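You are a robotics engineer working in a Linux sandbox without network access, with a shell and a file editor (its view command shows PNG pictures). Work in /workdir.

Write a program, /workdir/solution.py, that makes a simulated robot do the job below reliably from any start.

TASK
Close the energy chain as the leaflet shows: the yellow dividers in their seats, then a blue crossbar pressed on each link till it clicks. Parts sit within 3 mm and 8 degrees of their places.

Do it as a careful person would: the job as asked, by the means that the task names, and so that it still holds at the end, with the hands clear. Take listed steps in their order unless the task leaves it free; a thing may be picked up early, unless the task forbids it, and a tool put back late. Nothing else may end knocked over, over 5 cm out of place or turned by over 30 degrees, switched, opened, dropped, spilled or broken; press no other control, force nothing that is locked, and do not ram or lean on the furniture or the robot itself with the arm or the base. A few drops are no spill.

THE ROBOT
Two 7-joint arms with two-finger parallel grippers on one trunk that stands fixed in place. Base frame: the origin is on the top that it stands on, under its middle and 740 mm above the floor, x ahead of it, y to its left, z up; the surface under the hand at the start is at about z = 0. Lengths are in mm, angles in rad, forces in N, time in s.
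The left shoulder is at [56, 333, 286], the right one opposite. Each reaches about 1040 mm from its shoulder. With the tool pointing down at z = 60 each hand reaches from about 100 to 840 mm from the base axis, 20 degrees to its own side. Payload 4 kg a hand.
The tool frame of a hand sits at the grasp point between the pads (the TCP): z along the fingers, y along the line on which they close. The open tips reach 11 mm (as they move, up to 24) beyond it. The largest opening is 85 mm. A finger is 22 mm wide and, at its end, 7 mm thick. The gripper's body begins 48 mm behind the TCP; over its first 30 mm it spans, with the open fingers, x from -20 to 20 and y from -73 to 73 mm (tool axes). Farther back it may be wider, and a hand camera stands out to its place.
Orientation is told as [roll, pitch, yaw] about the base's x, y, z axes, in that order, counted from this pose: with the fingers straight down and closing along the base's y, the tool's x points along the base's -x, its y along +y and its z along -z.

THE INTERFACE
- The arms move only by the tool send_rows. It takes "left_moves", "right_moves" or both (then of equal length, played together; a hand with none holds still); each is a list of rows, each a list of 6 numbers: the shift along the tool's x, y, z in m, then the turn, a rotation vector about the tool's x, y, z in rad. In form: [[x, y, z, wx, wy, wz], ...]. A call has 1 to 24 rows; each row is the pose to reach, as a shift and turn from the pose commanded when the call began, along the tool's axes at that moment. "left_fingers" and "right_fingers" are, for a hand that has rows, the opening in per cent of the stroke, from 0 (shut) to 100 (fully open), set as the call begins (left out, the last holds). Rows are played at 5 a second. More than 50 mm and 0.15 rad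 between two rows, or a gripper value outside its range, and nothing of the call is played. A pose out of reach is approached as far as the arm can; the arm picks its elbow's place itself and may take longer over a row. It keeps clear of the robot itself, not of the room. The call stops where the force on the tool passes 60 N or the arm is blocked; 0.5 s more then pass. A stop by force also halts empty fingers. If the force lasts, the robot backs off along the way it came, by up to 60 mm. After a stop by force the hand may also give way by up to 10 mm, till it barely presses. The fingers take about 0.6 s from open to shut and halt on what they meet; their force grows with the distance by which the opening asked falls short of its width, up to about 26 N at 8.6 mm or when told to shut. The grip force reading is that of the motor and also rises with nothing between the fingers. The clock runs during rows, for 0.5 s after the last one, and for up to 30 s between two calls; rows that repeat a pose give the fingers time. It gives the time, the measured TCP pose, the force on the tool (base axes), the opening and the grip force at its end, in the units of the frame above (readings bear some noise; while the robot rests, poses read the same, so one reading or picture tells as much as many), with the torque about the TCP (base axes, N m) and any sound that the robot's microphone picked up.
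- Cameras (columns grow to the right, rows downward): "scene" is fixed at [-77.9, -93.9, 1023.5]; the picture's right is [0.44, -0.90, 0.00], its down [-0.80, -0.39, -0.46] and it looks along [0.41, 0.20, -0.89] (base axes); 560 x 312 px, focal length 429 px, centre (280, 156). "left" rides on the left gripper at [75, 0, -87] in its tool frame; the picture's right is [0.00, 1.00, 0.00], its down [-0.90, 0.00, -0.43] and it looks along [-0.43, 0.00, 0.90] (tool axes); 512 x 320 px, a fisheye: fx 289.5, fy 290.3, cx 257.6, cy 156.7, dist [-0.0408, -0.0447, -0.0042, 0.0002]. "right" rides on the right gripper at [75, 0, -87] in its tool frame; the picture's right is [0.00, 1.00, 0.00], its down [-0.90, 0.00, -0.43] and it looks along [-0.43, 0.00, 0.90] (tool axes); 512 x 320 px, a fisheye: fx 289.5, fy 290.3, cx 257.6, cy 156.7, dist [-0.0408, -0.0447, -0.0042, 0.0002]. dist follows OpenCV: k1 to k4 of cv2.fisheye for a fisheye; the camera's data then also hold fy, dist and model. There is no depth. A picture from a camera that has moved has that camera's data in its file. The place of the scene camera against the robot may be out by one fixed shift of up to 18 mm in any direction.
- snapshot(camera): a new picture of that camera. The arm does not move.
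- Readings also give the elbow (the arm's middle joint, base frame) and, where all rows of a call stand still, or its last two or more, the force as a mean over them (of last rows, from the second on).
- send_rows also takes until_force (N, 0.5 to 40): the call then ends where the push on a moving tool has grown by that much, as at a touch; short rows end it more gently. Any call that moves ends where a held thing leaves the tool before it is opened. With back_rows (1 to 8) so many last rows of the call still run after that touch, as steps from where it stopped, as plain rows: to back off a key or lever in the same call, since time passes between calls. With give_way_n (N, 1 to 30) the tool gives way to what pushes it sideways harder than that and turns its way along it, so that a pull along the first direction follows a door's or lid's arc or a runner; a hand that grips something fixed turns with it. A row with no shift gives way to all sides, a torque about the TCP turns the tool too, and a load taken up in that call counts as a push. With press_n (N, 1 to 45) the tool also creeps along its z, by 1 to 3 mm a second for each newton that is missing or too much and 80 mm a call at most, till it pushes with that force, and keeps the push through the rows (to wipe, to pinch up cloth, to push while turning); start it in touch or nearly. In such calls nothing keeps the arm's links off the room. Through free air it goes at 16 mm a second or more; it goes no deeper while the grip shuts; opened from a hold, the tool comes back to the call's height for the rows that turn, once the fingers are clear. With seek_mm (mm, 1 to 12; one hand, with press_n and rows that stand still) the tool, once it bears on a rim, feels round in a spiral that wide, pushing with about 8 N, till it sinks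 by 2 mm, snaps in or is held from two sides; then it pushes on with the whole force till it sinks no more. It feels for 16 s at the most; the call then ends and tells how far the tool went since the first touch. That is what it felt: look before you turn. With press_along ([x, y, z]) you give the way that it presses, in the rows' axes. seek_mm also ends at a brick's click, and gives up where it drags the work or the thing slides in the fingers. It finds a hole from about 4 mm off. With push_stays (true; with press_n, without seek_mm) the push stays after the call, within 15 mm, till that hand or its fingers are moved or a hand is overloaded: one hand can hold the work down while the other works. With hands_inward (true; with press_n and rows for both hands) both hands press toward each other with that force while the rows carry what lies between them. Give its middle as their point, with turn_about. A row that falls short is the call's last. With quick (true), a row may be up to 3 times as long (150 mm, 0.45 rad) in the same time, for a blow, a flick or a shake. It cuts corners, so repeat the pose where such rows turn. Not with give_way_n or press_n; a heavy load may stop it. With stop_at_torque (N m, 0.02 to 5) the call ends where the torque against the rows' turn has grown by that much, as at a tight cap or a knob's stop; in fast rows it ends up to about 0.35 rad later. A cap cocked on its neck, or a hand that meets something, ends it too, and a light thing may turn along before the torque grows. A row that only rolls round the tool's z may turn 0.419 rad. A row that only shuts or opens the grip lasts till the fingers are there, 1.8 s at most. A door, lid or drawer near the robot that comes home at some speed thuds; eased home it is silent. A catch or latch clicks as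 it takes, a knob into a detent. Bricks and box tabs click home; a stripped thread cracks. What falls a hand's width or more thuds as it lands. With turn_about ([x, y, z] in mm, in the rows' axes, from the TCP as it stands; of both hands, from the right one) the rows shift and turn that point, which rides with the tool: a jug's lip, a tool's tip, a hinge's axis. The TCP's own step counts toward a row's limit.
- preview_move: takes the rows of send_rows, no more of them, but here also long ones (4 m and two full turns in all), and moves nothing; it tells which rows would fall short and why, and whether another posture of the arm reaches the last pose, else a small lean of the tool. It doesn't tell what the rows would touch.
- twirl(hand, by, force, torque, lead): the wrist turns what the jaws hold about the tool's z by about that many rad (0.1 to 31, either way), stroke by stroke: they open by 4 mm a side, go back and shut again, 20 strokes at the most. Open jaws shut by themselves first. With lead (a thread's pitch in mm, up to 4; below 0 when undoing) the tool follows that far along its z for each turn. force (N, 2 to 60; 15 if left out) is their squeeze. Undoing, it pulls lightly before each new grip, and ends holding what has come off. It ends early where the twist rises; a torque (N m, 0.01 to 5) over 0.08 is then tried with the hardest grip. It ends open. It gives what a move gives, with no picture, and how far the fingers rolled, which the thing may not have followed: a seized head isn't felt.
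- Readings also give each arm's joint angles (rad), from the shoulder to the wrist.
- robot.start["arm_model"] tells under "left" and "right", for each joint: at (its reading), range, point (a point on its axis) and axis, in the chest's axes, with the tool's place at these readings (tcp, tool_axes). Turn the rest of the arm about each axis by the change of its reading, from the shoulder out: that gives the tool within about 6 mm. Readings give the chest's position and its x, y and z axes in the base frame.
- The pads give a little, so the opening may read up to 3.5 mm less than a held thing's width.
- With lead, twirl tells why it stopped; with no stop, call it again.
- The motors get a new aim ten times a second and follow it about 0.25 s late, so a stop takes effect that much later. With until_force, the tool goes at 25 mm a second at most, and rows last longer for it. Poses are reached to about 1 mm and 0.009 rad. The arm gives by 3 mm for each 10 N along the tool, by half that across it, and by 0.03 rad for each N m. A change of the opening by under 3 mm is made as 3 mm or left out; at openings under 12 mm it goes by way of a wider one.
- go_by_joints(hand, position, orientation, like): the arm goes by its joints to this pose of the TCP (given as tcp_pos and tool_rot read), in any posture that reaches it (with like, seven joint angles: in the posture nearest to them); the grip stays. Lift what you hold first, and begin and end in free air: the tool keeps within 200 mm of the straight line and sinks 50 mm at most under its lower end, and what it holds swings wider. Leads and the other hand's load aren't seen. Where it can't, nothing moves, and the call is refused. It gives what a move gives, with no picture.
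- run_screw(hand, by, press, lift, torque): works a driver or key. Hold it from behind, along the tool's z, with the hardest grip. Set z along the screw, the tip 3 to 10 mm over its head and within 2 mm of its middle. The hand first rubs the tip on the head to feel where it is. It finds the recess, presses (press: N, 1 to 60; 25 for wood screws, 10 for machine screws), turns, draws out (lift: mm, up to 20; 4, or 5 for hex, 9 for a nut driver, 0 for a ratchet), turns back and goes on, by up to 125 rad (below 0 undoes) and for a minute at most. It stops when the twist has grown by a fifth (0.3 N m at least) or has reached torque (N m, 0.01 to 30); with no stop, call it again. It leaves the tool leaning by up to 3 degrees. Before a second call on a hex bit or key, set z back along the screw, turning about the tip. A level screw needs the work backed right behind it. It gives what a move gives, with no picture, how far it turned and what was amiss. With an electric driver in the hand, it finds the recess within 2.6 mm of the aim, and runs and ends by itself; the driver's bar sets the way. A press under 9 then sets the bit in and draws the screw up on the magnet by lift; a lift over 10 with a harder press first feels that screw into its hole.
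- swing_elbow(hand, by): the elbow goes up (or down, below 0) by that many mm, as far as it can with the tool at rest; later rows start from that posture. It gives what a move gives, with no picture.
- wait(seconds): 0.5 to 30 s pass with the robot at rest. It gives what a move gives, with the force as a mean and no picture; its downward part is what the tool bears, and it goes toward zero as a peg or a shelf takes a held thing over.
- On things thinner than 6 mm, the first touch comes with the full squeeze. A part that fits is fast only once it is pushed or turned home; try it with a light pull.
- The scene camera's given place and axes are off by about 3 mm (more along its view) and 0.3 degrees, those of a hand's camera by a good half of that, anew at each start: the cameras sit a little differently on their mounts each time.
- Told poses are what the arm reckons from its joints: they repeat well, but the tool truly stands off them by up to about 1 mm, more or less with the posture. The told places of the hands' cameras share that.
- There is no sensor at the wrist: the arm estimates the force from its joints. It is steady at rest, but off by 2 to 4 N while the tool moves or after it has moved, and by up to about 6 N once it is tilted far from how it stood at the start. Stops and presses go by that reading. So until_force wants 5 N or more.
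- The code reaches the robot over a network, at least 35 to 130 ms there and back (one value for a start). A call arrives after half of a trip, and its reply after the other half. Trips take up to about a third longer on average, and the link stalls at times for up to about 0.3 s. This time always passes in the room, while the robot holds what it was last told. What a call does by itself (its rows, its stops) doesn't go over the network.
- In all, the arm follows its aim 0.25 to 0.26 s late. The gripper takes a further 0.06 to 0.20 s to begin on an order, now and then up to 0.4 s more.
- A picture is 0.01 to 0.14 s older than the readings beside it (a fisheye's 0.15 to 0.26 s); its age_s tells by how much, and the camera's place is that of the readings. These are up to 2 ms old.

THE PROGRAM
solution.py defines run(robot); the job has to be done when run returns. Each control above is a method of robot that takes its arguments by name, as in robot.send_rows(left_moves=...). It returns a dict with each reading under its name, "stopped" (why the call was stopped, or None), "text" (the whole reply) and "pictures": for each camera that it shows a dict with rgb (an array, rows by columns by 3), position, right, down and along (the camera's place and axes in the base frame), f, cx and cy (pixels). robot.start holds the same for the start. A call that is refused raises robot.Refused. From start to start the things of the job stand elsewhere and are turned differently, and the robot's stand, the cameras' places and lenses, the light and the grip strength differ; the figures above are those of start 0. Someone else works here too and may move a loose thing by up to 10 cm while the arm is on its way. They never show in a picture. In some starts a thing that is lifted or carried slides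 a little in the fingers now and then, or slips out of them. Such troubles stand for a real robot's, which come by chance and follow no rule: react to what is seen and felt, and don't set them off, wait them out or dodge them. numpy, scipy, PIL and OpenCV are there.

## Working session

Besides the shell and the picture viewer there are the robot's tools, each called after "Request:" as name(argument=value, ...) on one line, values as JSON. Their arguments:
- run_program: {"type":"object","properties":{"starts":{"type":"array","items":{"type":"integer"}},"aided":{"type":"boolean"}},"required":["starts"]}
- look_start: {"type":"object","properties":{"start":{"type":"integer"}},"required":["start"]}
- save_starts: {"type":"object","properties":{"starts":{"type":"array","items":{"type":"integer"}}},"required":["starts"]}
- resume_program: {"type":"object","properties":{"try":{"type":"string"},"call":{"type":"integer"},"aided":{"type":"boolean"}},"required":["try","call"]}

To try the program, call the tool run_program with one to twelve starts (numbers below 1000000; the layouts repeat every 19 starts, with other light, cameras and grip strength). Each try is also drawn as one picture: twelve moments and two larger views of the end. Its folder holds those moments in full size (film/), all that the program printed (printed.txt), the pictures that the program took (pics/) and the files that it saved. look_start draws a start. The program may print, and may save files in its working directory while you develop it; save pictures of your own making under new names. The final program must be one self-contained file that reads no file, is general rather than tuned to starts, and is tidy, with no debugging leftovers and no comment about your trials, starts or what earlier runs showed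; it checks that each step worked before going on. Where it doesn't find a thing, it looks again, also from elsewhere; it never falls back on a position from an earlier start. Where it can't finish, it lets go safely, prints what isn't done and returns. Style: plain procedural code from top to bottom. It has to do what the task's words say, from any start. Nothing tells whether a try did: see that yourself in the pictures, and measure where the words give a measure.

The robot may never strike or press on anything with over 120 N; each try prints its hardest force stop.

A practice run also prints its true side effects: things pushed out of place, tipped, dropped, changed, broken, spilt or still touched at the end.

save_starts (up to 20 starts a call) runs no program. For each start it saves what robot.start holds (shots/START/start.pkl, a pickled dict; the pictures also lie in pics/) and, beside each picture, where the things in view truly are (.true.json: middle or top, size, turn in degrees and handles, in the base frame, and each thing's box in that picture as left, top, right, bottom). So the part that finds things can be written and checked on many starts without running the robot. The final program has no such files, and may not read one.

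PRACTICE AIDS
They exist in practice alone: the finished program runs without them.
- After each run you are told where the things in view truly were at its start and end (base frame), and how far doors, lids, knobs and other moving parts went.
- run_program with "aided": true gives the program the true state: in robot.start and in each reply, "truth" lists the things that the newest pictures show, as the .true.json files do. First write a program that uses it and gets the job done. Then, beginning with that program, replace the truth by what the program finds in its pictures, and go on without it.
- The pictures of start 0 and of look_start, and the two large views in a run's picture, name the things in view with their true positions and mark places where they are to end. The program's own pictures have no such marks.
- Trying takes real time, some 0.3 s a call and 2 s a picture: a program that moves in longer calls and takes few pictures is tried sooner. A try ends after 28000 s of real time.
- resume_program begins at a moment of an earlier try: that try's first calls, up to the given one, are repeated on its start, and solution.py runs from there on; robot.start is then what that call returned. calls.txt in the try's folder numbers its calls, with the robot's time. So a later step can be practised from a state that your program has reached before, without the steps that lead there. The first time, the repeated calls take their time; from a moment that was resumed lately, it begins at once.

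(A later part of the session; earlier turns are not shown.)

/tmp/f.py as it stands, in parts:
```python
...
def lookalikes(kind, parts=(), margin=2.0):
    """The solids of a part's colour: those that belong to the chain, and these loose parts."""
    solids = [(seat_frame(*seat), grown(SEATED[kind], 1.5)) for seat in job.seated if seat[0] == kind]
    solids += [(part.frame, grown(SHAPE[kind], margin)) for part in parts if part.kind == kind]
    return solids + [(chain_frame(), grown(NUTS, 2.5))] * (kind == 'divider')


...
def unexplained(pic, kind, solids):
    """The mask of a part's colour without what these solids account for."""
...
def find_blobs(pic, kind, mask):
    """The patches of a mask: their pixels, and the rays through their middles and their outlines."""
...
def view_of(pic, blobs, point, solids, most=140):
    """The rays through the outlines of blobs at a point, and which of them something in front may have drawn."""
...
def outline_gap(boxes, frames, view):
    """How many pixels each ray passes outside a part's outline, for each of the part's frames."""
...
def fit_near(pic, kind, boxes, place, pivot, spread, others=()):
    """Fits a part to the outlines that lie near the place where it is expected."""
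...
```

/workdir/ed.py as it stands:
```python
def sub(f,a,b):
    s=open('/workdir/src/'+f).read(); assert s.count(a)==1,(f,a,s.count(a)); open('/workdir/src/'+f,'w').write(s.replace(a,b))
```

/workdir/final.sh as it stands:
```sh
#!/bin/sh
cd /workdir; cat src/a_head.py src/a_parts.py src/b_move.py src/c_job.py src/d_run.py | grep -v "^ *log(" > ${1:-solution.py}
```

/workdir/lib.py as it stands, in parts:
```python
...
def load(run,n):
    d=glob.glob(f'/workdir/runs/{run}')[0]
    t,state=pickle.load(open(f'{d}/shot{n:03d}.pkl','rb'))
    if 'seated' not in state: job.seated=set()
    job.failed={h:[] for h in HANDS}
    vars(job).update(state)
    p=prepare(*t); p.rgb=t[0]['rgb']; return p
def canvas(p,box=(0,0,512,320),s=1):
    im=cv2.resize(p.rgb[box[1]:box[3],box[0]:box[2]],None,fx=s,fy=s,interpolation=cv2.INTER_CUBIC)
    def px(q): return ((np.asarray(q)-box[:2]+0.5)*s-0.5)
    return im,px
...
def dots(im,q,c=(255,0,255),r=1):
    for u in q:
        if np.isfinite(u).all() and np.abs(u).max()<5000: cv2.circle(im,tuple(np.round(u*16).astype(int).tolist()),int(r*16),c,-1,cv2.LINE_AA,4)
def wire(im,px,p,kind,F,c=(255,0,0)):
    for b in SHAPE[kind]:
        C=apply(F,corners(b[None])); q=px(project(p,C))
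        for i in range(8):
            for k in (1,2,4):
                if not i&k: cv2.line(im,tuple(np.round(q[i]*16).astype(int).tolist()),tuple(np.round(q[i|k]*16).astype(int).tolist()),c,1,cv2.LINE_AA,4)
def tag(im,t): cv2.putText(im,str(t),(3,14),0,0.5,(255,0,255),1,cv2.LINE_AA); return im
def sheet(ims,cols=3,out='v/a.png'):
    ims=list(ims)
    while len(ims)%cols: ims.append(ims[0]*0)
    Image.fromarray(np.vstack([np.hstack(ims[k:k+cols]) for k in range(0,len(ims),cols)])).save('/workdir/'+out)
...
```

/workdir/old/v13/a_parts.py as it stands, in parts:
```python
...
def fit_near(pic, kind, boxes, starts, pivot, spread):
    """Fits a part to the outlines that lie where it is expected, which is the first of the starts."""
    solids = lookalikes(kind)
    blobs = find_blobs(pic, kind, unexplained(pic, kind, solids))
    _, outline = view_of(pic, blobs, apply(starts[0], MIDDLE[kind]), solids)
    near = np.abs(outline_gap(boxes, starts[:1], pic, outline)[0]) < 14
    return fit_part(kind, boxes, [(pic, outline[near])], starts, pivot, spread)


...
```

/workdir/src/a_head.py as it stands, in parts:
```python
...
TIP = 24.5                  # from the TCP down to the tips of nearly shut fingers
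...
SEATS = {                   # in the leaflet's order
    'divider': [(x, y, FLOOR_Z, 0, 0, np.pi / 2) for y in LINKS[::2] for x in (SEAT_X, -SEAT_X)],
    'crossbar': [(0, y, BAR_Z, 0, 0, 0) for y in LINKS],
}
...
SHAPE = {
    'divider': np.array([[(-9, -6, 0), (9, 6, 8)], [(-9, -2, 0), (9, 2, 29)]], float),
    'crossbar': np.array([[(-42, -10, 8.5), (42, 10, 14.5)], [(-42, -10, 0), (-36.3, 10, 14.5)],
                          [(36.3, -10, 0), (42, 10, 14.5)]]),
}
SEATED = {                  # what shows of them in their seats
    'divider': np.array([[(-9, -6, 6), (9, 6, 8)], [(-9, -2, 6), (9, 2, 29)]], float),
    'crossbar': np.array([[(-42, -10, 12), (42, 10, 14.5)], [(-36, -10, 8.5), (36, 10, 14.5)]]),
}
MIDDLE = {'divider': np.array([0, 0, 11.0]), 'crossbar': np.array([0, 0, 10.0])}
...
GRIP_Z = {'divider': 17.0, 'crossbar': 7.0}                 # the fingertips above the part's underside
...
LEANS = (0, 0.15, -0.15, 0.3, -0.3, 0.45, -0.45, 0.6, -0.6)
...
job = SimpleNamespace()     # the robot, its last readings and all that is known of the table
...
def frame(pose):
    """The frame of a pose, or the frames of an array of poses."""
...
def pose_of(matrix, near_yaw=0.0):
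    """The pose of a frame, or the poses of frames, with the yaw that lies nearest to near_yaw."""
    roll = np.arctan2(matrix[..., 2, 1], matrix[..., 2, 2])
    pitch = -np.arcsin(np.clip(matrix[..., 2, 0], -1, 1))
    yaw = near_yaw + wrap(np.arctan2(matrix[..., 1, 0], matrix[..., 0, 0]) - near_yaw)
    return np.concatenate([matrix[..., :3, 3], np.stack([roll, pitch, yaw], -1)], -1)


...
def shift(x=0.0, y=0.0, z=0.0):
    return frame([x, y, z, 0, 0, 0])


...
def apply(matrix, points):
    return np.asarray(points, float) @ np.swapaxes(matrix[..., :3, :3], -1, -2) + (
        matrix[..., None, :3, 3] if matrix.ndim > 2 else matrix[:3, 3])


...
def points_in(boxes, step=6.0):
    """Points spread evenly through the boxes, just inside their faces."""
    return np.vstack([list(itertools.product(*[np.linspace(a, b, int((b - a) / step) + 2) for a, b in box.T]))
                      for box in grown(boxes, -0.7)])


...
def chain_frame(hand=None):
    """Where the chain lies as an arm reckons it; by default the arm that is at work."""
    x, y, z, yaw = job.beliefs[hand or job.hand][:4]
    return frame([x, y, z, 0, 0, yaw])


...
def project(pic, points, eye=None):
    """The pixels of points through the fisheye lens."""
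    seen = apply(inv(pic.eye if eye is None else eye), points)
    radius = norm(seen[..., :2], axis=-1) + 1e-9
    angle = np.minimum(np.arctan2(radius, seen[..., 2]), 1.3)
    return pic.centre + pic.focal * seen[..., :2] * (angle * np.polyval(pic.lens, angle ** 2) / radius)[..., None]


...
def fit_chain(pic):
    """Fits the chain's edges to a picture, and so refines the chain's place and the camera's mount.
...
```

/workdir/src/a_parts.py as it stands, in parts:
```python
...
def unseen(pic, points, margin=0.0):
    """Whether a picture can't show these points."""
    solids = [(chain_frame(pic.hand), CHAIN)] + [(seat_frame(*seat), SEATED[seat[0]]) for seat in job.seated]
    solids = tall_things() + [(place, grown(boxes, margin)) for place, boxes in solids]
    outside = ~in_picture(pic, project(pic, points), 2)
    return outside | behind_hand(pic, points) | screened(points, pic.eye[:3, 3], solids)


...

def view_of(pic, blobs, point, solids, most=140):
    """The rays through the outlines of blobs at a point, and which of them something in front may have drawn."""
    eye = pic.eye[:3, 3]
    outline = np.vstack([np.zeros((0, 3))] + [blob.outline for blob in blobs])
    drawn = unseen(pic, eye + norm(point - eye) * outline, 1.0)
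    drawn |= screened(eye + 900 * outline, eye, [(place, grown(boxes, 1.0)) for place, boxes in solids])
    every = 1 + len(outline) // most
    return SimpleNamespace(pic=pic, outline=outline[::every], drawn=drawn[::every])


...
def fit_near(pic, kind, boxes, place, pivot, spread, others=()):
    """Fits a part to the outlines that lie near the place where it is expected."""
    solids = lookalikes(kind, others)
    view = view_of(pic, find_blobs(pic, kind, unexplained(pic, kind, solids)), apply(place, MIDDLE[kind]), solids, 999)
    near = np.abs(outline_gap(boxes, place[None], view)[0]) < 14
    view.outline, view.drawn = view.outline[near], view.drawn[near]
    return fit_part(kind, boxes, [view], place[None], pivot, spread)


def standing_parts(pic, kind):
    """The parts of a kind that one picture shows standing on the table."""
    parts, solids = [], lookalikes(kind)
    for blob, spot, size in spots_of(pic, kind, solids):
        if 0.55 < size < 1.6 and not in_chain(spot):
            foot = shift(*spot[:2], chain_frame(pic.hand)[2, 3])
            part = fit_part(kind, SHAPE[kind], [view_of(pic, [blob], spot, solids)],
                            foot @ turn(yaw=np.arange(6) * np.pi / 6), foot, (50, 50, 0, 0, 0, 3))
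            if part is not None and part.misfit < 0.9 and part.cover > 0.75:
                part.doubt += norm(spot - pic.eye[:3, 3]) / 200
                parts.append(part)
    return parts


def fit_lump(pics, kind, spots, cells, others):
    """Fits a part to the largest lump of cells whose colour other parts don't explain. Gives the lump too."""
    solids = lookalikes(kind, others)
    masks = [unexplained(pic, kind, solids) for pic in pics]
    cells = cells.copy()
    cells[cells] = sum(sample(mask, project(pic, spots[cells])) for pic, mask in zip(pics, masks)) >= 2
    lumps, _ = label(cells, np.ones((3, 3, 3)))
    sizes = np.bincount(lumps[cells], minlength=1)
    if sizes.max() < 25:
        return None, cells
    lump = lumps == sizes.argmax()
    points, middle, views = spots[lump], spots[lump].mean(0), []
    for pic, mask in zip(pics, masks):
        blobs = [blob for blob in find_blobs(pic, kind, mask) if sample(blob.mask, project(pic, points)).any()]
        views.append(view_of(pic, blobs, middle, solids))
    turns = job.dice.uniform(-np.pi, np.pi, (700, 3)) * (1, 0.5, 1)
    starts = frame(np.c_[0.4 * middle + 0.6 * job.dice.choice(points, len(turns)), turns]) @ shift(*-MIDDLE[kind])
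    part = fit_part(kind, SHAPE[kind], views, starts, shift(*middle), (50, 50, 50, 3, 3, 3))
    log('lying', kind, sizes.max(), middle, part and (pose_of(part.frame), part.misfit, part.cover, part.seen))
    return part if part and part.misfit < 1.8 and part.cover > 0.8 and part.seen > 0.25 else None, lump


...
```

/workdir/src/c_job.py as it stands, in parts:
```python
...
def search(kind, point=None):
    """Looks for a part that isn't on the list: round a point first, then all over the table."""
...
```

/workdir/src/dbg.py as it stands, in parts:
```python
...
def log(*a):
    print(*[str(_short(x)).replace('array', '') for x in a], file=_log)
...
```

View /workdir/v/a.png

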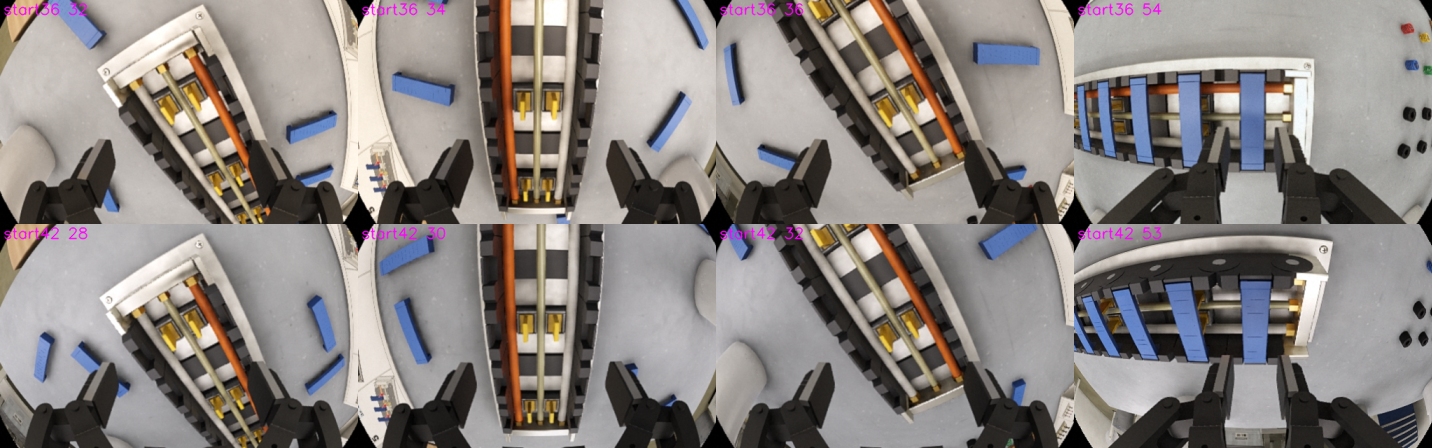

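```bash
cd /workdir && cat > t14.py <<'E'
from lib import *
ims=[]
for a in sys.argv[1:]:
    r,n=a.split(':'); p=load(r,int(n))
    im,px=canvas(p,(156,60,356,320),2)
    m=cv2.resize(p.masks['crossbar'][60:320,156:356],None,fx=2,fy=2,interpolation=cv2.INTER_NEAREST)
    cv2.drawContours(im,cv2.findContours(m,cv2.RETR_LIST,cv2.CHAIN_APPROX_NONE)[0],-1,(255,0,0),1)
    ims.append(tag(im,a[4:]))
sheet(ims,4)
E
python3 t14.py 019_start37:43 019_start37:46 019_start37:59 019_start37:62 019_start38:45 019_start31:44 019_start34:47 018_start21:37
```

```text
(no output)
```

View /workdir/v/a.png

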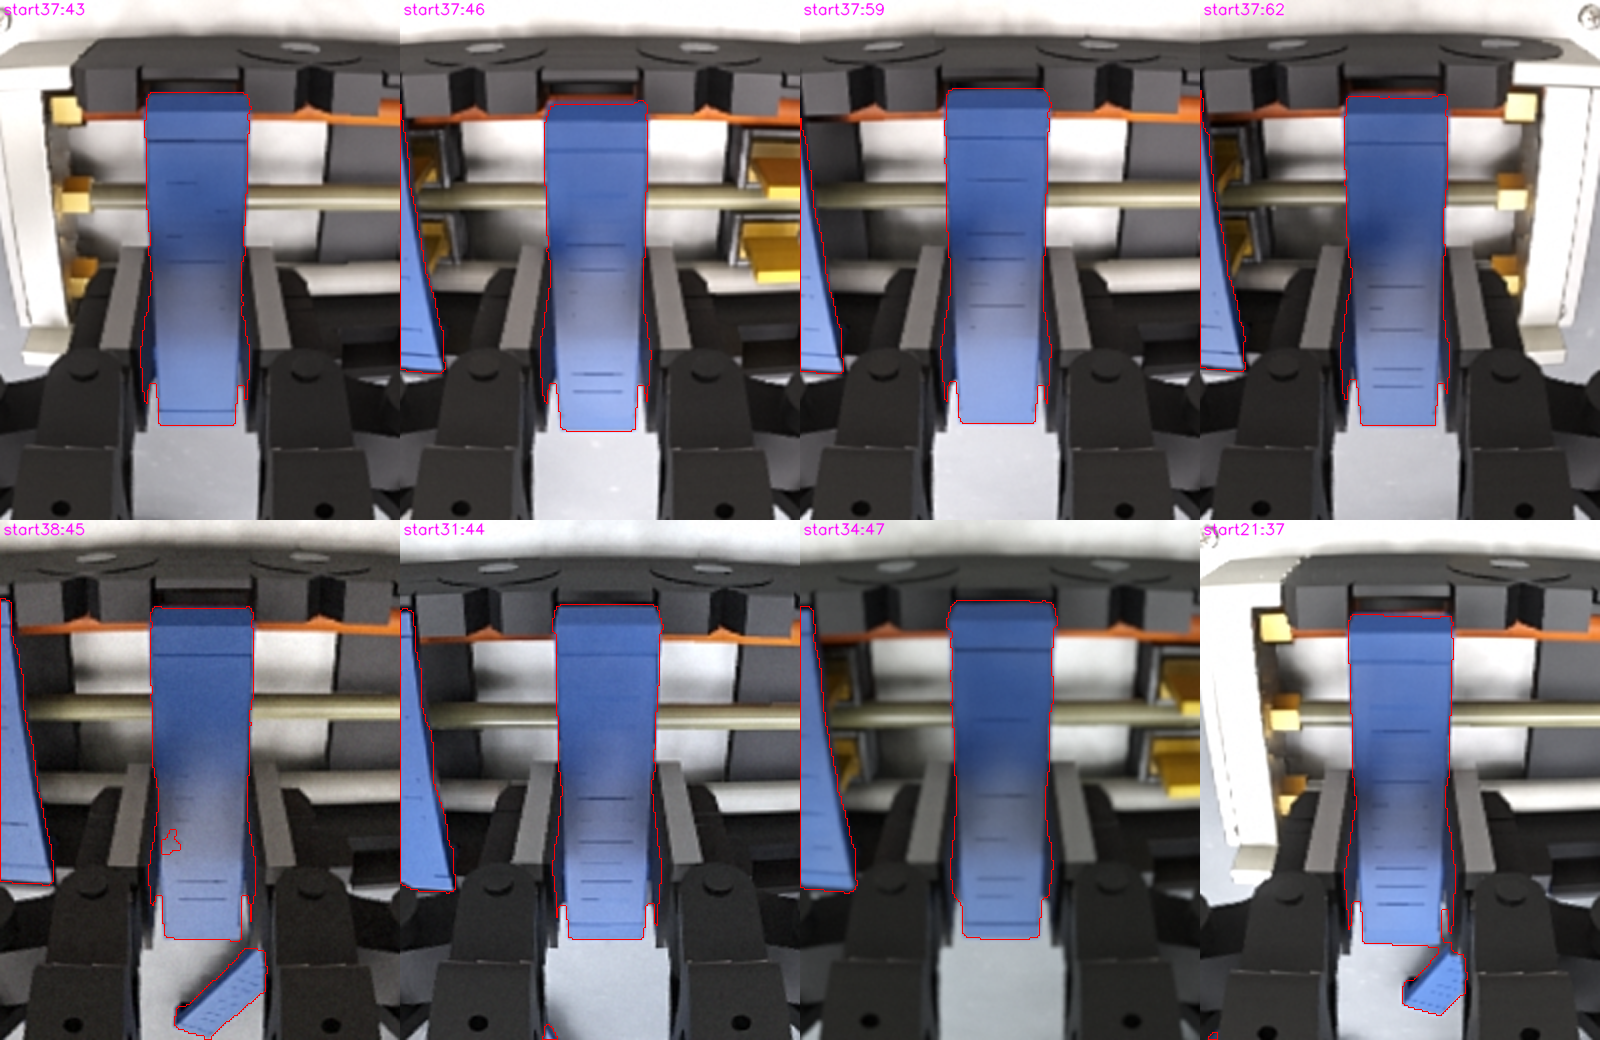

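```bash
cd /workdir && cat > t15.py <<'E'
from lib import *
ims=[]
import lib
def held_of(p,kind):
    lean=pose_of(p.hand_frame)[4]; lean=min(LEANS,key=lambda l:abs(l-lean))
    return inv(frame([0,0,GRIP_Z[kind]+6*abs(np.sin(lean)),0,lean,0])@shift(z=TIP))
if __name__=='__main__':
  for a in sys.argv[1:]:
    r,n=a.split(':'); p=load(r,int(n)); kind='crossbar'
    fit_chain(p)
    held=held_of(p,kind); place=p.hand_frame@held
    tips=p.hand_frame@shift(z=-TIP)
    solids=lookalikes(kind)
    view=view_of(p,find_blobs(p,kind,unexplained(p,kind,solids)),apply(place,MIDDLE[kind]),solids,999)
    near=np.abs(outline_gap(SHAPE[kind],place[None],view)[0])<14
    part=fit_near(p,kind,SHAPE[kind],place,tips,(1,.3,1,0,.02,0))
    print(a,pose_of(inv(tips)@part.frame@inv(held)@shift(z=-TIP)),part.misfit,part.cover)
    im,px=canvas(p,(156,60,356,320),2)
    wire(im,px,p,kind,part.frame,(255,0,0)); wire(im,px,p,kind,place,(0,255,0))
    q=px(project(p,p.eye[:3,3]+100*view.outline))
    dots(im,q[near&~view.drawn],(255,255,0)); dots(im,q[near&view.drawn],(255,0,255))
    ims.append(tag(im,a[4:]))
  sheet(ims,4)
E
python3 t15.py 019_start37:43 019_start37:46 019_start37:59 019_start37:62 019_start38:45 019_start31:44 019_start34:47 018_start21:37
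```

```text
019_start37:43 [-3.15  1.06  0.63  0.   -0.05  0.  ] 0.24951580947474145 0.9484536082474226
019_start37:46 [-7.27  1.31  3.57  0.   -0.14  0.  ] 0.5748824097030223 0.7193877551020408
019_start37:59 [-6.1   1.6   1.14 -0.   -0.09  0.  ] 0.36421376253298904 0.845360824742268
019_start37:62 [-3.08  1.2   0.52  0.   -0.05  0.  ] 0.2524698533736889 0.9226804123711341
019_start38:45 [-3.93 -0.28  0.47 -0.   -0.06  0.  ] 0.2344553363079259 0.9030612244897959
019_start31:44 [-13.06   0.9    4.18   0.    -0.19   0.  ] 0.6096013746283279 0.6938775510204082
019_start34:47 [-2.75 -0.83 -0.44 -0.   -0.03  0.  ] 0.3355587086352783 1.0
018_start21:37 [-14.92   0.13   4.53   0.    -0.25   0.  ] 0.9542437355150658 0.6236559139784946
```

View /workdir/v/a.png

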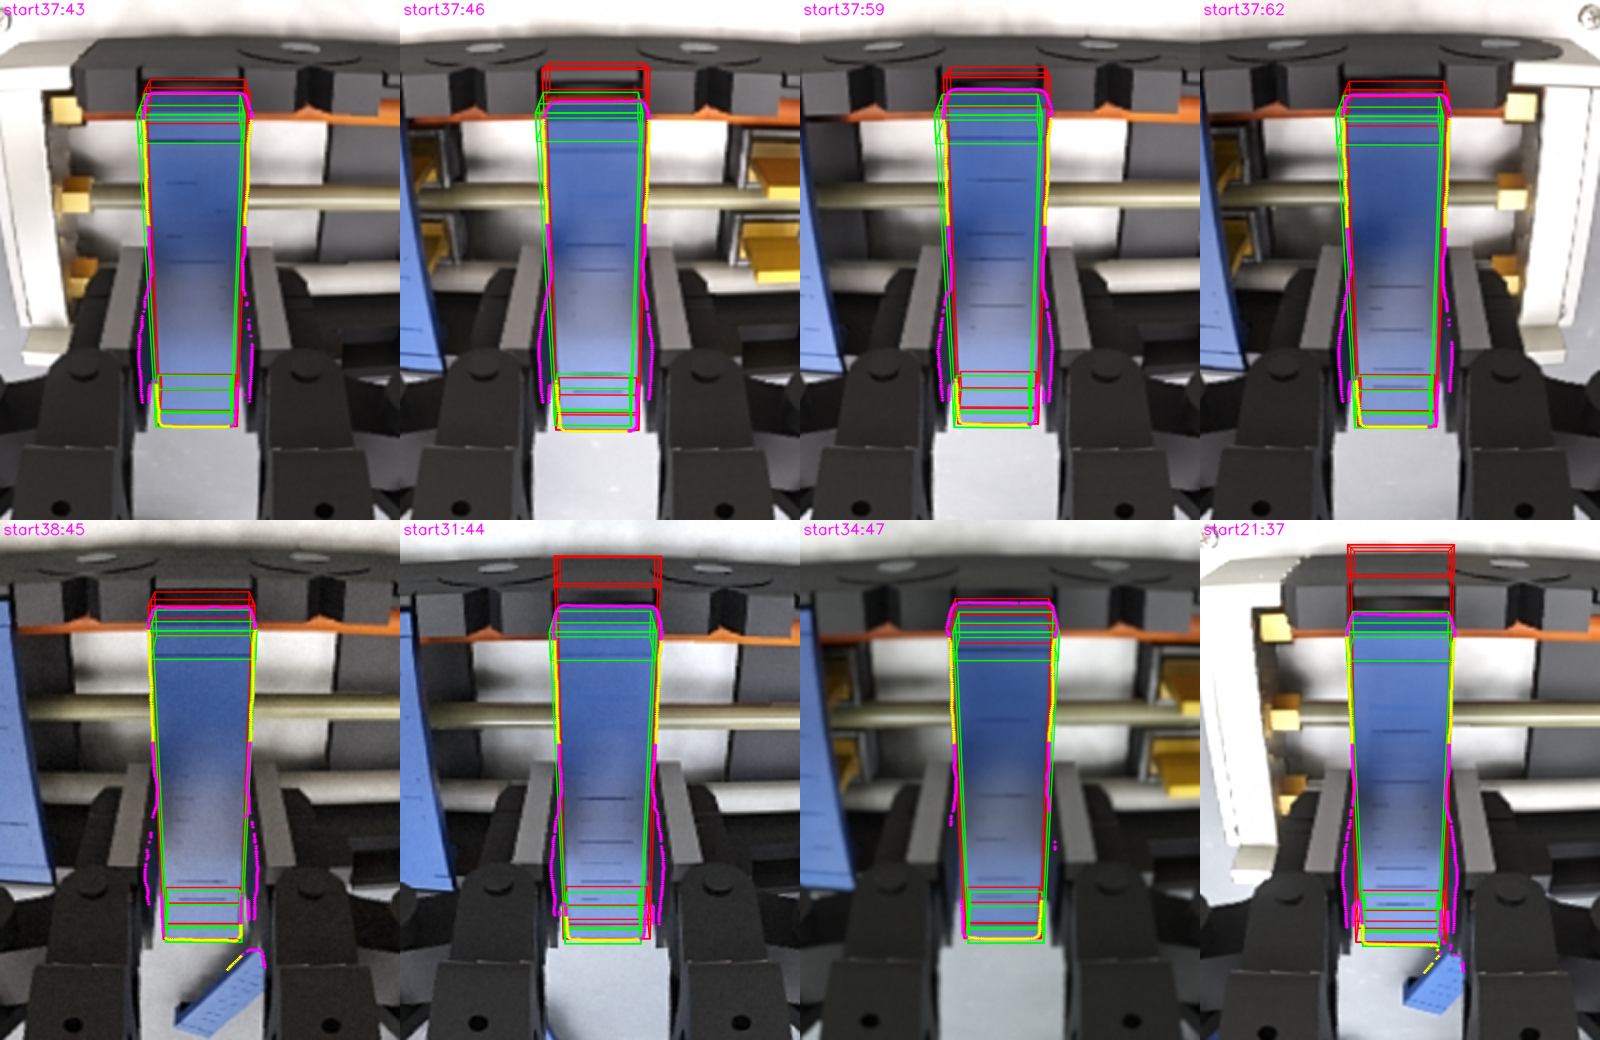

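```bash
cd /workdir && python3 - <<'E'
from ed import sub
sub('a_parts.py','''def view_of(pic, blobs, point, solids, most=140):
    """The rays through the outlines of blobs at a point, and which of them something in front may have drawn."""
    eye = pic.eye[:3, 3]
    outline = np.vstack([np.zeros((0, 3))] + [blob.outline for blob in blobs])
    drawn = unseen(pic, eye + norm(point - eye) * outline, 1.0)
''','''def view_of(pic, blobs, points, solids, most=140):
    """The rays through the outlines of blobs at these points, and which of them something in front may have drawn."""
    eye = pic.eye[:3, 3]
    outline = np.vstack([np.zeros((0, 3))] + [blob.outline for blob in blobs])
    depths = norm(points - eye, axis=1, keepdims=True)
    drawn = unseen(pic, eye + depths[np.argmax((points - eye) / depths @ outline.T, 0)] * outline, 1.0)
''')
sub('a_parts.py','''    view = view_of(pic, find_blobs(pic, kind, unexplained(pic, kind, solids)), apply(place, MIDDLE[kind]), solids, 999)
''','''    blobs = find_blobs(pic, kind, unexplained(pic, kind, solids))
    view = view_of(pic, blobs, apply(place, points_in(boxes, 3)), solids, 999)
''')
sub('a_parts.py',"view_of(pic, [blob], spot, solids)","view_of(pic, [blob], spot[None], solids)")
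sub('a_parts.py',"view_of(pic, blobs, middle, solids)","view_of(pic, blobs, middle[None], solids)")
E
cat > t16.py <<'E'
# replays in-hand and seat fits on the saved pictures: old (log) against new
from t15 import *
import re, multiprocessing as mp
num=lambda l:[float(x) for x in re.findall(r'-?\d+\.?\d*',l)]
def one(d):
    r=os.path.basename(d); L=open(d+'/log.txt').read().split('\n'); out=[]; shot=None; plain=False; prev=''
    for i,l in enumerate(L):
        m=re.match(r'   \[shot (\d+)',l)
        if m: shot=int(m.group(1)); first=True
        if l.startswith('grip '):
            plain=bool(re.search(r'\((4|20)\., *\d+\., *1?0\.\)',l))
        if l.startswith('place'): seat='True' in l; last=num(l)
        if l.startswith('release'): rel=True
        if l.startswith('in hand') and plain:
            kind=l.split()[2]; p=load(r,shot); fit_chain(p)
            held=held_of(p,kind); tips=p.hand_frame@shift(z=-TIP)
            part=fit_near(p,kind,SHAPE[kind],p.hand_frame@held,tips,SPREAD)
            new=part and [*pose_of(inv(tips)@part.frame@inv(held)@shift(z=-TIP)),part.misfit,part.cover,part.seen]
            sh=[num(k)[0] for k in L[i:i+7] if 'short' in k[:11]]
            out.append(('hand',r,shot,kind,num(l),new,sh))
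        if l.startswith('sits') and L[i-1].startswith('   [shot') and not L[i+1].startswith('sits'):
            kind=l.split()[1]; p=load(r,shot); chain=fit_chain(p)
            if chain is None: chain=chain_frame()
            n=int(np.argmin([norm((chain@frame(s))[:2,3]-last[:2]) for s in SEATS[kind]]))
            place=chain@frame(SEATS[kind][n]); job.seated.discard((kind,n))
            part=fit_near(p,kind,SEATED[kind],place,place,(3,3,0,0,0,0))
            out.append(('sits',r,shot,kind,num(l),part and [*pose_of(inv(place)@part.frame)[:2],part.misfit,part.cover,part.seen],[]))
    return out
SPREAD=(1,.3,1,0,.02,0)
if __name__=='__main__':
    ds=sorted(sum([glob.glob(f'runs/{a}*') for a in sys.argv[1:]],[]))
    res=sum(mp.Pool(4).map(one,ds),[])
    pickle.dump(res,open('v/res.pkl','wb'))
E
nproc; time python3 t16.py 018 019; cat > t17.py <<'E'
import pickle,numpy as np
np.set_printoptions(suppress=True,precision=2,linewidth=200)
res=pickle.load(open('v/res.pkl','rb'))
for what in ('hand','sits'):
  for kind in ('divider','crossbar'):
    R=[x for x in res if x[0]==what and x[3]==kind]
    ok=[x for x in R if x[5] and len(x[4])==len(x[5])]
    print(what,kind,len(R),len(ok),'none new',[(x[1][4:],x[2]) for x in R if not x[5]],'none old',[(x[1][4:],x[2]) for x in R if len(x[4])<5])
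    o=np.array([x[4] for x in ok]); n=np.array([x[5] for x in ok])
    print(' old med',np.median(o,0),'\n     sd',o.std(0)); print(' new med',np.median(n,0),'\n     sd',n.std(0))
    for x,a,b in zip(ok,o,n):
        bad=(max(abs(b[0]),abs(b[2]))>2.4 or abs(b[4])>.07 or b[6]>.6 or b[7]<.8) if what=='hand' else (np.hypot(*b[:2])>2 or b[2]>1 or b[3]<.85)
        if bad: print('   ',x[1][4:],x[2],a,'->',b,x[6])
E
python3 t17.py
```

```text
2
hand divider 145 141 none new [('start24', 15), ('start28', 14), ('start41', 20), ('start41', 53)] none old [('start24', 15), ('start28', 14), ('start41', 20), ('start41', 53)]
 old med [-0.12  0.07  0.22  0.    0.    0.    0.14  1.    0.1 ] 
     sd [0.78 0.67 0.53 0.   0.   0.   0.05 0.12 0.07]
 new med [-0.07  0.07  0.21 -0.    0.    0.    0.14  1.    0.1 ] 
     sd [0.82 0.67 0.53 0.   0.   0.   0.05 0.12 0.07]
    start26 14 [-2.22 -0.43  0.7   0.    0.01  0.    0.24  1.    0.21] -> [-2.8  -0.43  0.39  0.    0.02  0.    0.24  1.    0.21] [1.47]
    start30 13 [-3.22 -0.87  0.63  0.   -0.01  0.    0.26  1.    0.58] -> [-3.63 -0.87  0.59  0.   -0.01  0.    0.26  1.    0.58] [1.11]
    start31 14 [-0.34  0.58  0.33 -0.    0.    0.    0.07  0.    0.  ] -> [-0.59  0.58  0.23 -0.    0.    0.    0.07  0.    0.  ] [6.29, 1.09]
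    start42 16 [ 2.18  1.05  1.67 -0.   -0.01  0.    0.15  0.    0.  ] -> [ 1.75  1.08  1.48  0.   -0.01  0.    0.15  0.    0.  ] [8.4, 0.4]
hand crossbar 147 147 none new [] none old []
 old med [-0.72  0.04 -0.46  0.   -0.02  0.    0.22  1.    0.84] 
     sd [2.46 0.81 1.07 0.   0.04 0.   0.12 0.06 0.01]
 new med [ 0.23  0.04 -0.81 -0.   -0.01  0.    0.23  1.    0.84] 
     sd [1.16 0.81 0.59 0.   0.02 0.   0.06 0.01 0.02]
    start19 48 [ 3.69 -0.09  0.44  0.   -0.13  0.    0.21  1.    0.83] -> [ 1.38  1.06  1.08  0.   -0.17  0.    0.21  1.    0.83] [0.22]
    start22 50 [ 0.74  0.13 -1.02  0.   -0.03  0.    0.2   1.    0.87] -> [ 2.68  0.13 -0.98 -0.   -0.01  0.    0.21  1.    0.87] [-0.22]
    start25 44 [-1.71  1.17 -0.57 -0.   -0.05  0.    0.44  0.99  0.84] -> [-0.57  1.18 -0.02 -0.   -0.06  0.    0.62  0.98  0.83] [1.21]
    start26 50 [-1.34 -1.18  0.45 -0.   -0.13  0.    0.76  0.98  0.84] -> [-1.18 -1.18  0.09 -0.   -0.13  0.    0.58  0.98  0.84] [2.08, 2.18]
    start27 39 [-2.54  0.17 -0.53 -0.   -0.02  0.    0.21  1.    0.87] -> [-2.96  0.16 -0.74 -0.   -0.    0.    0.21  1.    0.87] [0.51]
    start27 56 [ 2.14 -0.18 -0.39  0.   -0.01  0.    0.25  1.    0.87] -> [ 3.17 -0.18 -0.56  0.   -0.    0.    0.22  1.    0.88] [0.42]
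    start28 52 [-1.37 -1.21 -2.39 -0.   -0.03  0.    0.28  1.    0.83] -> [ 0.11 -1.23 -2.76 -0.   -0.01  0.    0.26  1.    0.83] [0.26]
    start30 49 [ 1.06  0.39 -0.57 -0.   -0.03  0.    0.25  0.97  0.87] -> [ 2.54  0.39 -0.58 -0.   -0.01  0.    0.21  1.    0.87] [0.99]
    start40 55 [ 1.34 -0.19 -0.54 -0.   -0.01  0.    0.25  1.    0.82] -> [ 2.9  -0.19 -0.34 -0.   -0.    0.    0.24  1.    0.82] [0.31]
    start41 68 [-1.09  0.68 -2.66  0.   -0.01  0.    0.19  1.    0.83] -> [-1.58  0.68 -2.71 -0.   -0.01  0.    0.19  1.    0.83] [0.69]
    start42 34 [-0.77 -1.66  1.23 -0.   -0.09  0.    0.26  1.    0.88] -> [-0.02 -1.66  1.29 -0.   -0.1   0.    0.26  1.    0.88] [4.91, 0.91]
    start42 46 [-2.5  -1.44 -0.62  0.   -0.02  0.    0.19  1.    0.84] -> [-2.57 -1.43 -0.28  0.   -0.01  0.    0.22  1.    0.84] [0.11]
sits divider 144 144 none new [] none old []
 old med [0.01 0.15 0.42 1.   0.5 ] 
     sd [0.35 0.48 0.09 0.   0.  ]
 new med [0.01 0.14 0.42 1.   0.5 ] 
     sd [0.36 0.48 0.11 0.   0.  ]
    start42 17 [-0.03  2.49  0.45  1.    0.5 ] -> [-0.03  2.49  0.56  1.    0.5 ] []
sits crossbar 144 144 none new [] none old []
 old med [-0.26  0.01  0.46  1.    0.95] 
     sd [0.45 0.2  0.13 0.   0.01]
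 new med [-0.26  0.01  0.45  1.    0.95] 
     sd [0.45 0.2  0.13 0.   0.01]
    start21 44 [-2.03  0.    0.37  1.    0.91] -> [-2.03  0.    0.37  1.    0.91] []
real	0m28.055s
user	0m51.440s
sys	0m0.655s
```

```bash
cd /workdir && cat ev2.py | head -30; python3 ev2.py 019_start41 019_start40 019_start32 | cut -c1-190 | head -150
```

```text
import sys,re
num=lambda l:[float(x) for x in re.findall(r'-?\d+\.?\d*',l)]
for run in sys.argv[1:]:
  print('==',run); shot=0; out=''
  for l in open(f'/workdir/runs/{run}/log.txt'):
    m=re.match(r'   \[shot (\d+)',l)
    if m: shot=m.group(1)
    v=num(l)
    if l.startswith('DROP'): out+=f'\nDROP{int(v[0])}'
    elif l.startswith('grip'): out+=f'\n  @{shot} {l[5]}({v[0]:.0f},{v[1]:.0f},{v[2]:.0f} r{v[3]:.1f} p{v[4]:.1f}) '+('none' if 'inf' in l else f'{"L" if "left" in l else "R"} lean{v[8]:.1f} sk{v[10]:.1f} th{v[11]:.0f} c{v[13]:.0f}')
    elif l.startswith('closed'): out+=f' w{v[0]:.0f}'
    elif l.startswith('MISSED'): out+=f' MISS(z{v[2]:.1f} w{v[3]:.0f} up{v[4]:.0f})'
    elif l.startswith('LOST'): out+=' LOST'
    elif l.startswith('release'): out+=' rel'
    elif l.startswith('place True'): out+=' seat'
    elif l.startswith('place F'): out+=f' put(z{v[2]:.0f} r{v[3]:.1f} p{v[4]:.1f})'
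    elif l.startswith('drag'): out+=' DRAG'
    elif l.startswith('search'): out+=' s'
    elif l.startswith('SEEK'): out+=f' seek{v[0]:.0f}'
    elif l.startswith('pressed'): out+=f' P{v[0]:.0f}/{v[1]:.0f}'
    elif l.startswith('sits'): out+=' ok' if len(v)>=5 and v[2]<1.3 and v[3]>0.8 and (v[0]**2+v[1]**2)<6.25 else f' NOSIT@{shot}{v}'
    elif l.startswith('close look') and '[]' in l: out+=' gone'
    elif l.startswith('lying') and len(v)>=13 and (v[10]>0.9 or v[11]<0.8): out+=f' bad@{shot}(n{v[0]:.0f} m{v[10]:.1f} c{v[11]:.1f})'
  print(out)
== 019_start41

  @6 d(125,168,0 r0.0 p-0.0) R lean-0.0 sk0.0 th4 c0 w4 seat rel ok
  @12 d(133,125,0 r0.0 p-0.0) R lean-0.0 sk0.0 th4 c0 w4 seat rel ok
  @15 d(418,398,-0 r0.0 p-0.0) L lean-0.0 sk0.0 th4 c0 w4 seat rel ok
  @21 d(440,-5,0 r0.0 p-0.0) L lean-0.0 sk0.0 th4 c0 w4 seat LOST s
  @28 d(248,140,23 r1.4 p0.3) L lean-0.0 sk0.0 th8 c65 w9 put(z7 r1.8 p0.0) rel
  @33 d(425,106,6 r1.7 p0.1) L lean-0.6 sk0.0 th18 c65 w18 put(z9 r0.2 p-0.0) rel
  @38 d(435,113,7 r-1.8 p0.1) L lean-0.4 sk0.0 th18 c55 w18 put(z7 r-1.8 p-0.0) rel
  @43 d(424,105,8 r1.8 p0.0) L lean-0.5 sk0.0 th18 c15 w18 put(z5 r0.2 p-0.0) rel
  @48 d(424,105,-0 r-0.0 p-0.0) R lean0.0 sk0.0 th4 c0 w4 seat rel ok
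  @51 d(64,-59,0 r0.0 p-0.0) L lean-0.1 sk0.0 th4 c0
  @51 d(64,-59,0 r0.0 p-0.0) L lean0.3 sk0.0 th4 c0 w4 seat rel ok
  @54 d(244,-191,0 r0.0 p-0.0) L lean-0.0 sk0.0 th4 c0 w4 seat rel ok ok ok ok ok ok ok ok ok ok ok ok ok
  @63 c(427,-177,-0 r0.0 p-0.0) L lean0.1 sk0.0 th20 c0 w20 seat rel ok P-0/1
  @66 c(288,372,-0 r0.0 p-0.0) L lean0.1 sk0.0 th20 c0 w20 seat rel ok P-0/1
  @69 c(420,164,-0 r0.0 p-0.0) L lean-0.0 sk0.0 th20 c0 w20 seat rel ok P-0/1
  @72 c(397,64,-0 r0.0 p-0.0) L lean-0.0 sk0.0 th20 c0 w20 seat rel ok P-0/1
  @75 c(384,-86,-0 r0.0 p-0.0) L lean-0.0 sk0.0 th20 c0 w20 seat rel ok P-0/1
  @78 c(404,270,-0 r0.0 p-0.0) L lean-0.0 sk0.0 th20 c0 w20 seat rel ok P-0/1
== 019_start40

  @6 d(414,367,-0 r0.0 p-0.0) L lean-0.0 sk0.0 th4 c0 w4 seat rel ok
  @12 d(513,490,0 r0.0 p-0.0) L lean-0.0 sk0.0 th4 c0 w4 seat seek4 seek3 rel ok
  @16 d(421,70,-0 r0.0 p-0.0) L lean-0.0 sk0.0 th4 c0 w4 seat rel ok
  @19 d(213,-32,-0 r0.0 p-0.0) R lean-0.0 sk0.0 th4 c0 w4 seat rel ok
  @25 d(548,529,0 r0.0 p-0.0) L lean-0.0 sk0.0 th4 c0 w4 seat rel ok
  @28 d(365,-70,-0 r0.0 p-0.0) L lean-0.0 sk0.0 th4 c0 w4 seat rel ok ok ok ok ok ok ok ok ok ok ok ok ok
  @37 c(409,454,0 r0.0 p-0.0) L lean-0.0 sk0.0 th20 c0 w20 seat LOST s
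  @44 c(415,424,-0 r0.0 p-0.0) L lean-0.4 sk0.0 th20 c0 w20 seat rel ok P-1/1
  @47 c(342,544,0 r0.0 p-0.0) L lean-0.0 sk0.0 th20 c0 w20 seat rel ok P-1/1
  @50 c(196,370,-0 r0.0 p-0.0) R lean0.3 sk0.0 th20 c0 w20 seat rel ok P-0/1
  @53 c(189,194,-0 r0.0 p-0.0) R lean-0.0 sk0.0 th20 c0 w20 seat rel ok P0/1
  @56 c(118,180,-0 r0.0 p-0.0) R lean0.1 sk0.0 th20 c0 w20 seat rel ok P-0/1
  @59 c(98,463,-0 r0.0 p-0.0) L lean-0.5 sk0.0 th20 c0 gone
  @63 c(139,428,-1 r0.1 p0.0) L lean-0.7 sk0.0 th20 c15
  @63 c(139,428,-1 r0.1 p0.0) L lean0.7 sk0.0 th20 c15
  @63 c(139,428,-1 r0.1 p0.0) L lean0.9 sk0.0 th20 c55 w20 put(z8 r0.0 p0.2) rel
  @68 c(193,43,-0 r-0.0 p-0.0) L lean-0.0 sk0.0 th20 c0 w20 seat rel ok P-1/1
== 019_start32

  @6 d(331,306,-0 r0.0 p-0.0) R lean-0.0 sk0.0 th4 c0 w4 seat rel ok
  @12 d(49,226,-1 r0.0 p-0.0) R lean-0.3 sk0.0 th4 c0 w4 seat rel ok
  @16 d(115,173,-1 r0.0 p-0.0) R lean-0.0 sk0.0 th4 c0 w4 seat rel ok
  @19 d(96,106,-1 r0.0 p-0.0) R lean-0.0 sk0.0 th4 c0 w4 seat rel ok
  @22 d(409,-74,-1 r0.0 p-0.0) R lean-0.0 sk0.0 th4 c0 w4 seat rel ok
  @25 d(188,-159,-1 r0.0 p-0.0) L lean-0.0 sk0.0 th4 c0 w4 seat rel ok ok ok ok NOSIT@33[0.49, 3.24, 0.22, 1.0, 0.5] ok ok ok ok ok ok ok ok
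  @40 c(306,96,-1 r0.0 p-0.0) R lean-0.0 sk0.0 th20 c10 w20 seat rel ok P0/1
  @43 c(219,363,-1 r0.0 p-0.0) L lean-0.3 sk0.0 th20 c0 w20 seat rel ok P-0/1
  @46 c(347,236,-1 r0.0 p-0.0) L lean-0.0 sk0.0 th20 c0 w20 seat rel ok P-0/1
  @49 c(343,-61,-1 r0.0 p-0.0) L lean-0.0 sk0.0 th20 c0 w20 seat rel ok P-0/1
  @52 c(324,-145,-0 r0.0 p-0.0) L lean-0.0 sk0.0 th20 c0 w20 seat LOST s
  @59 c(329,-110,-1 r0.1 p-0.0) L lean-0.0 sk0.0 th20 c0 w20 seat rel ok P-0/1
  @62 c(359,368,-1 r0.0 p-0.0) L lean-0.0 sk0.0 th20 c0 w20 seat rel ok P-0/1
```

```bash
cd /workdir && awk '/shot 13\]/,/shot 17\]/' runs/019_start40/log.txt | cut -c1-210 | head -40; awk '/shot 20\]/,/shot 21\]/' runs/019_start33/log.txt | cut -c1-210;  awk '/shot 20\]/,/shot 21\]/' runs/019_start36/log.txt | cut -c1-210
```

```text
   [shot 13] left call 58 cpu 8.16
close look divider False [[([ 0.42, -3.55,  0.08,  0.  ,  0.  , -3.13]), 0.3, 1.0, 1.0]]
   #59 send l t=88.2 n=2  [513.4 486.6  66.5] [0.0, 0.0, -1.45] F [1.3 1.4 1.4] w 18.9 0.0  
   #60 send l t=90.0 n=5 {'l_force': 8} [513.9 486.8  41.7] [0.0, 0.0, -1.45] F [1.  0.9 2.8] w 18.9 0.0  
   #61 send l t=91.7 n=3 {'fingers': 0} [513.9 486.8  41.5] [0.0, 0.0, -1.45] F [0.9 0.8 2.8] w 3.8 33.1  
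closed 3.8 [ 0.06 -0.29 -0.06]
   #62 send l t=93.3 n=5  [513.4 486.7  87.3] [-0.01, 0.0, -1.45] F [ 1.3  1.4 -0.3] w 3.8 33.4  
place True [297.55 394.07  12.24   0.    -0.    -1.57] 13.6
   #64 send l t=98.3 n=20  [370.1 418.4 108.8] [0.0, 0.0, 2.45] F [0.5 0.7 0.7] w 3.8 33.0  
   #65 send l t=100.8 n=9  [297.  394.1  99.3] [0.0, 0.0, 1.57] F [1.8 1.5 1.6] w 3.8 33.2  
   #66 send l t=102.0 n=3  [297.7 393.9  73.5] [-0.0, -0.0, 1.57] F [0.3 1.1 1.5] w 3.8 33.0  
   [shot 14] left call 67 cpu 8.48
in hand divider [([ 1.09, -0.16, -0.05, -0.  , -0.01,  0.  ]), 0.2, 1.0, 0.06]
   #68 send l t=103.2 n=2  [297.4 393.3  70.6] [0.0, 0.0, 1.57] F [0.  1.7 1.9] w 3.8 33.5  
   #69 send l t=105.1 n=8 {'l_force': 8} [297.1 392.5  57.6] [0.0, 0.0, 1.57] F [1.  0.6 2.7] w 3.8 32.9 STOP ['stopped in row 6 (left hand): touch']
short 3.64 [-0.24 -0.83]
   #70 send l t=114.5 n=6 {'press_n': 14, 'seek_mm': 3} [297.3 390.3  57.6] [0.01, -0.04, 1.58] F [0.3 1.1 1. ] w 3.8 33.3 STOP ['the left tool went since the first touch: [0.1, -2.5, 0.3]', 'stopped in row 6 (
SEEK short 3.64 [-0.04 -3.03]
   #71 send l t=115.8 n=3  [297.  393.1  73.7] [-0.0, 0.01, 1.57] F [0.4 0.2 0.8] w 3.8 33.3  
   [shot 15] left call 72 cpu 8.55
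in hand divider [([ 0.12, -0.09, -0.32, -0.  , -0.  ,  0.  ]), 0.13, 1.0, 0.06]
   #73 send l t=117.0 n=2  [297.3 393.2  70.6] [0.01, 0.01, 1.57] F [2.  1.  1.3] w 3.8 32.8  
   #74 send l t=119.0 n=8 {'l_force': 8} [296.9 392.8  57.4] [-0.0, 0.01, 1.57] F [0.4 3.  2.5] w 3.8 32.6 STOP ['stopped in row 7 (left hand): touch']
short 3.09 [-0.32 -0.4 ]
   #75 send l t=125.5 n=6 {'press_n': 14, 'seek_mm': 4} [296.7 391.   57.5] [-0.0, -0.02, 1.58] F [1.1 1.1 2.2] w 3.8 33.2 STOP ['the left tool went since the first touch: [-0.4, -1.9, 0.2]', 'stopped in row 6 
SEEK short 3.19 [-0.52 -2.2 ]
release divider [296.7  391.    57.5   -0.    -0.02   1.58] 3.8
   #76 send l t=126.9 n=3 {'fingers': 15} [296.7 391.   57.4] [-0.0, -0.02, 1.58] F [1.5 1.1 0.8] w 12.8 0.0  
   #77 send l t=128.6 n=5  [296.8 390.7 102.4] [-0.01, -0.02, 1.58] F [1.7 0.9 0.2] w 12.8 0.0  
   [shot 16] left call 78 cpu 8.63
sits divider [([0.05, 0.42]), 0.47, 1.0, 0.5]
grip divider [420.66  69.66  -0.46   0.    -0.     1.68] left [41.04  0.   -0.    1.68] 0.0 (4., 19., 0.) -1.5
   #80 send l t=132.4 n=12 {'fingers': 22} [420.5  69.5  86.2] [0.01, 0.0, 1.68] F [1.2 1.1 0.5] w 18.9 0.0  
   [shot 17] left call 81 cpu 9.11
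   [shot 20] left call 92 cpu 10.26
in hand divider [([-0.19, -1.21,  0.42, -0.  ,  0.  ,  0.  ]), 0.14, 1.0, 0.1]
   #93 send l t=127.7 n=2  [322.9 182.5  68.8] [0.0, -0.0, 1.57] F [0.7 0.6 0.1] w 4.0 23.4  
   #94 send l t=129.7 n=8 {'l_force': 8} [322.6 182.3  55.3] [-0.0, -0.01, 1.57] F [1.2 0.2 2. ] w 4.0 23.4 STOP ['stopped in row 7 (left hand): touch']
short 2.71 [ 0.16 -0.07]
   #95 send l t=138.1 n=6 {'press_n': 14, 'seek_mm': 3} [324.2 180.8  55.4] [0.02, -0.02, 1.57] F [-2.7  0.2  1.6] w 4.0 23.6 STOP ['the left tool went since the first touch: [1.8, -1.4, 0.1]', 'stopped in row 
SEEK short 2.81 [ 1.76 -1.57]
release divider [324.2  180.8   55.4    0.02  -0.02   1.57] 4.0
   #96 send l t=139.5 n=3 {'fingers': 15} [324.2 180.9  55.3] [0.02, -0.02, 1.57] F [-2.1 -0.1  0.7] w 12.9 0.0  
   #97 send l t=141.0 n=5  [325.3 181.  100.2] [0.02, -0.02, 1.57] F [ 0.3  0.9 -1.3] w 12.9 0.0  
   [shot 21] left call 98 cpu 10.34
   [shot 20] right call 96 cpu 10.27
in hand divider [([-0.47, -0.16,  0.22,  0.  ,  0.  ,  0.  ]), 0.17, 1.0, 0.1]
   #97 send r t=133.4 n=2  [297.5 182.2  68.3] [-0.0, -0.01, -1.57] F [-1.3 -0.1  0. ] w 3.9 19.2  
   #98 send r t=135.8 n=8 {'l_force': 8} [296.6 182.8  55. ] [0.01, -0.01, -1.57] F [-1.5 -1.8  0.8] w 3.9 19.5 STOP ['stopped in row 8 (right hand): touch']
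short 2.17 [-0.66  0.8 ]
   #99 send r t=143.5 n=6 {'press_n': 14, 'seek_mm': 3} [294.6 181.1  55.1] [0.04, 0.01, -1.57] F [-0.7 -0.7  0.7] w 3.9 19.6 STOP ['the right tool went since the first touch: [-2.0, -1.6, 0.0]', 'stopped in ro
SEEK short 2.27 [-2.66 -0.9 ]
release divider [294.6  181.1   55.1    0.04   0.01  -1.57] 3.9
   #100 send r t=145.0 n=3 {'fingers': 15} [294.6 181.2  55. ] [0.04, 0.01, -1.57] F [-0.7 -0.2 -0.6] w 12.7 0.1  
   #101 send r t=146.6 n=5  [293.2 181.4  99.9] [0.04, 0.01, -1.57] F [0.1 0.9 0.7] w 12.7 0.0  
   [shot 21] right call 102 cpu 10.36
```

```bash
cd /workdir && cat > t18.py <<'E'
from t15 import *
ims=[]
for a in sys.argv[1:]:
    r,n=a.split(':'); p=load(r,int(n)); kind='divider'
    fit_chain(p)
    held=held_of(p,kind); place=p.hand_frame@held
    tips=p.hand_frame@shift(z=-TIP)
    part=fit_near(p,kind,SHAPE[kind],place,tips,(1,.3,1,0,.02,0))
    im,px=canvas(p,(206,130,306,270),4)
    ims.append(tag(im.copy(),a[4:]))
    if part:
        print(a,pose_of(inv(tips)@part.frame@inv(held)@shift(z=-TIP)),part.misfit,part.cover,part.seen)
        wire(im,px,p,kind,part.frame,(255,0,0))
    wire(im,px,p,kind,place,(0,255,0))
    ims.append(im)
sheet(ims,4)
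E
python3 t18.py 019_start40:14 019_start33:20 019_start31:14 019_start42:16
```

```text
019_start40:14 [ 1.11 -0.16 -0.04 -0.   -0.01  0.  ] 0.20094139610720393 1.0 0.05952380952380952
019_start33:20 [-0.19 -1.21  0.49 -0.    0.    0.  ] 0.14064788618289265 1.0 0.09523809523809523
019_start31:14 [-0.59  0.58  0.23 -0.    0.    0.  ] 0.066036421331112 0.0 0.0
019_start42:16 [ 1.75  1.08  1.48  0.   -0.01  0.  ] 0.14707931784823813 0.0 0.0
```

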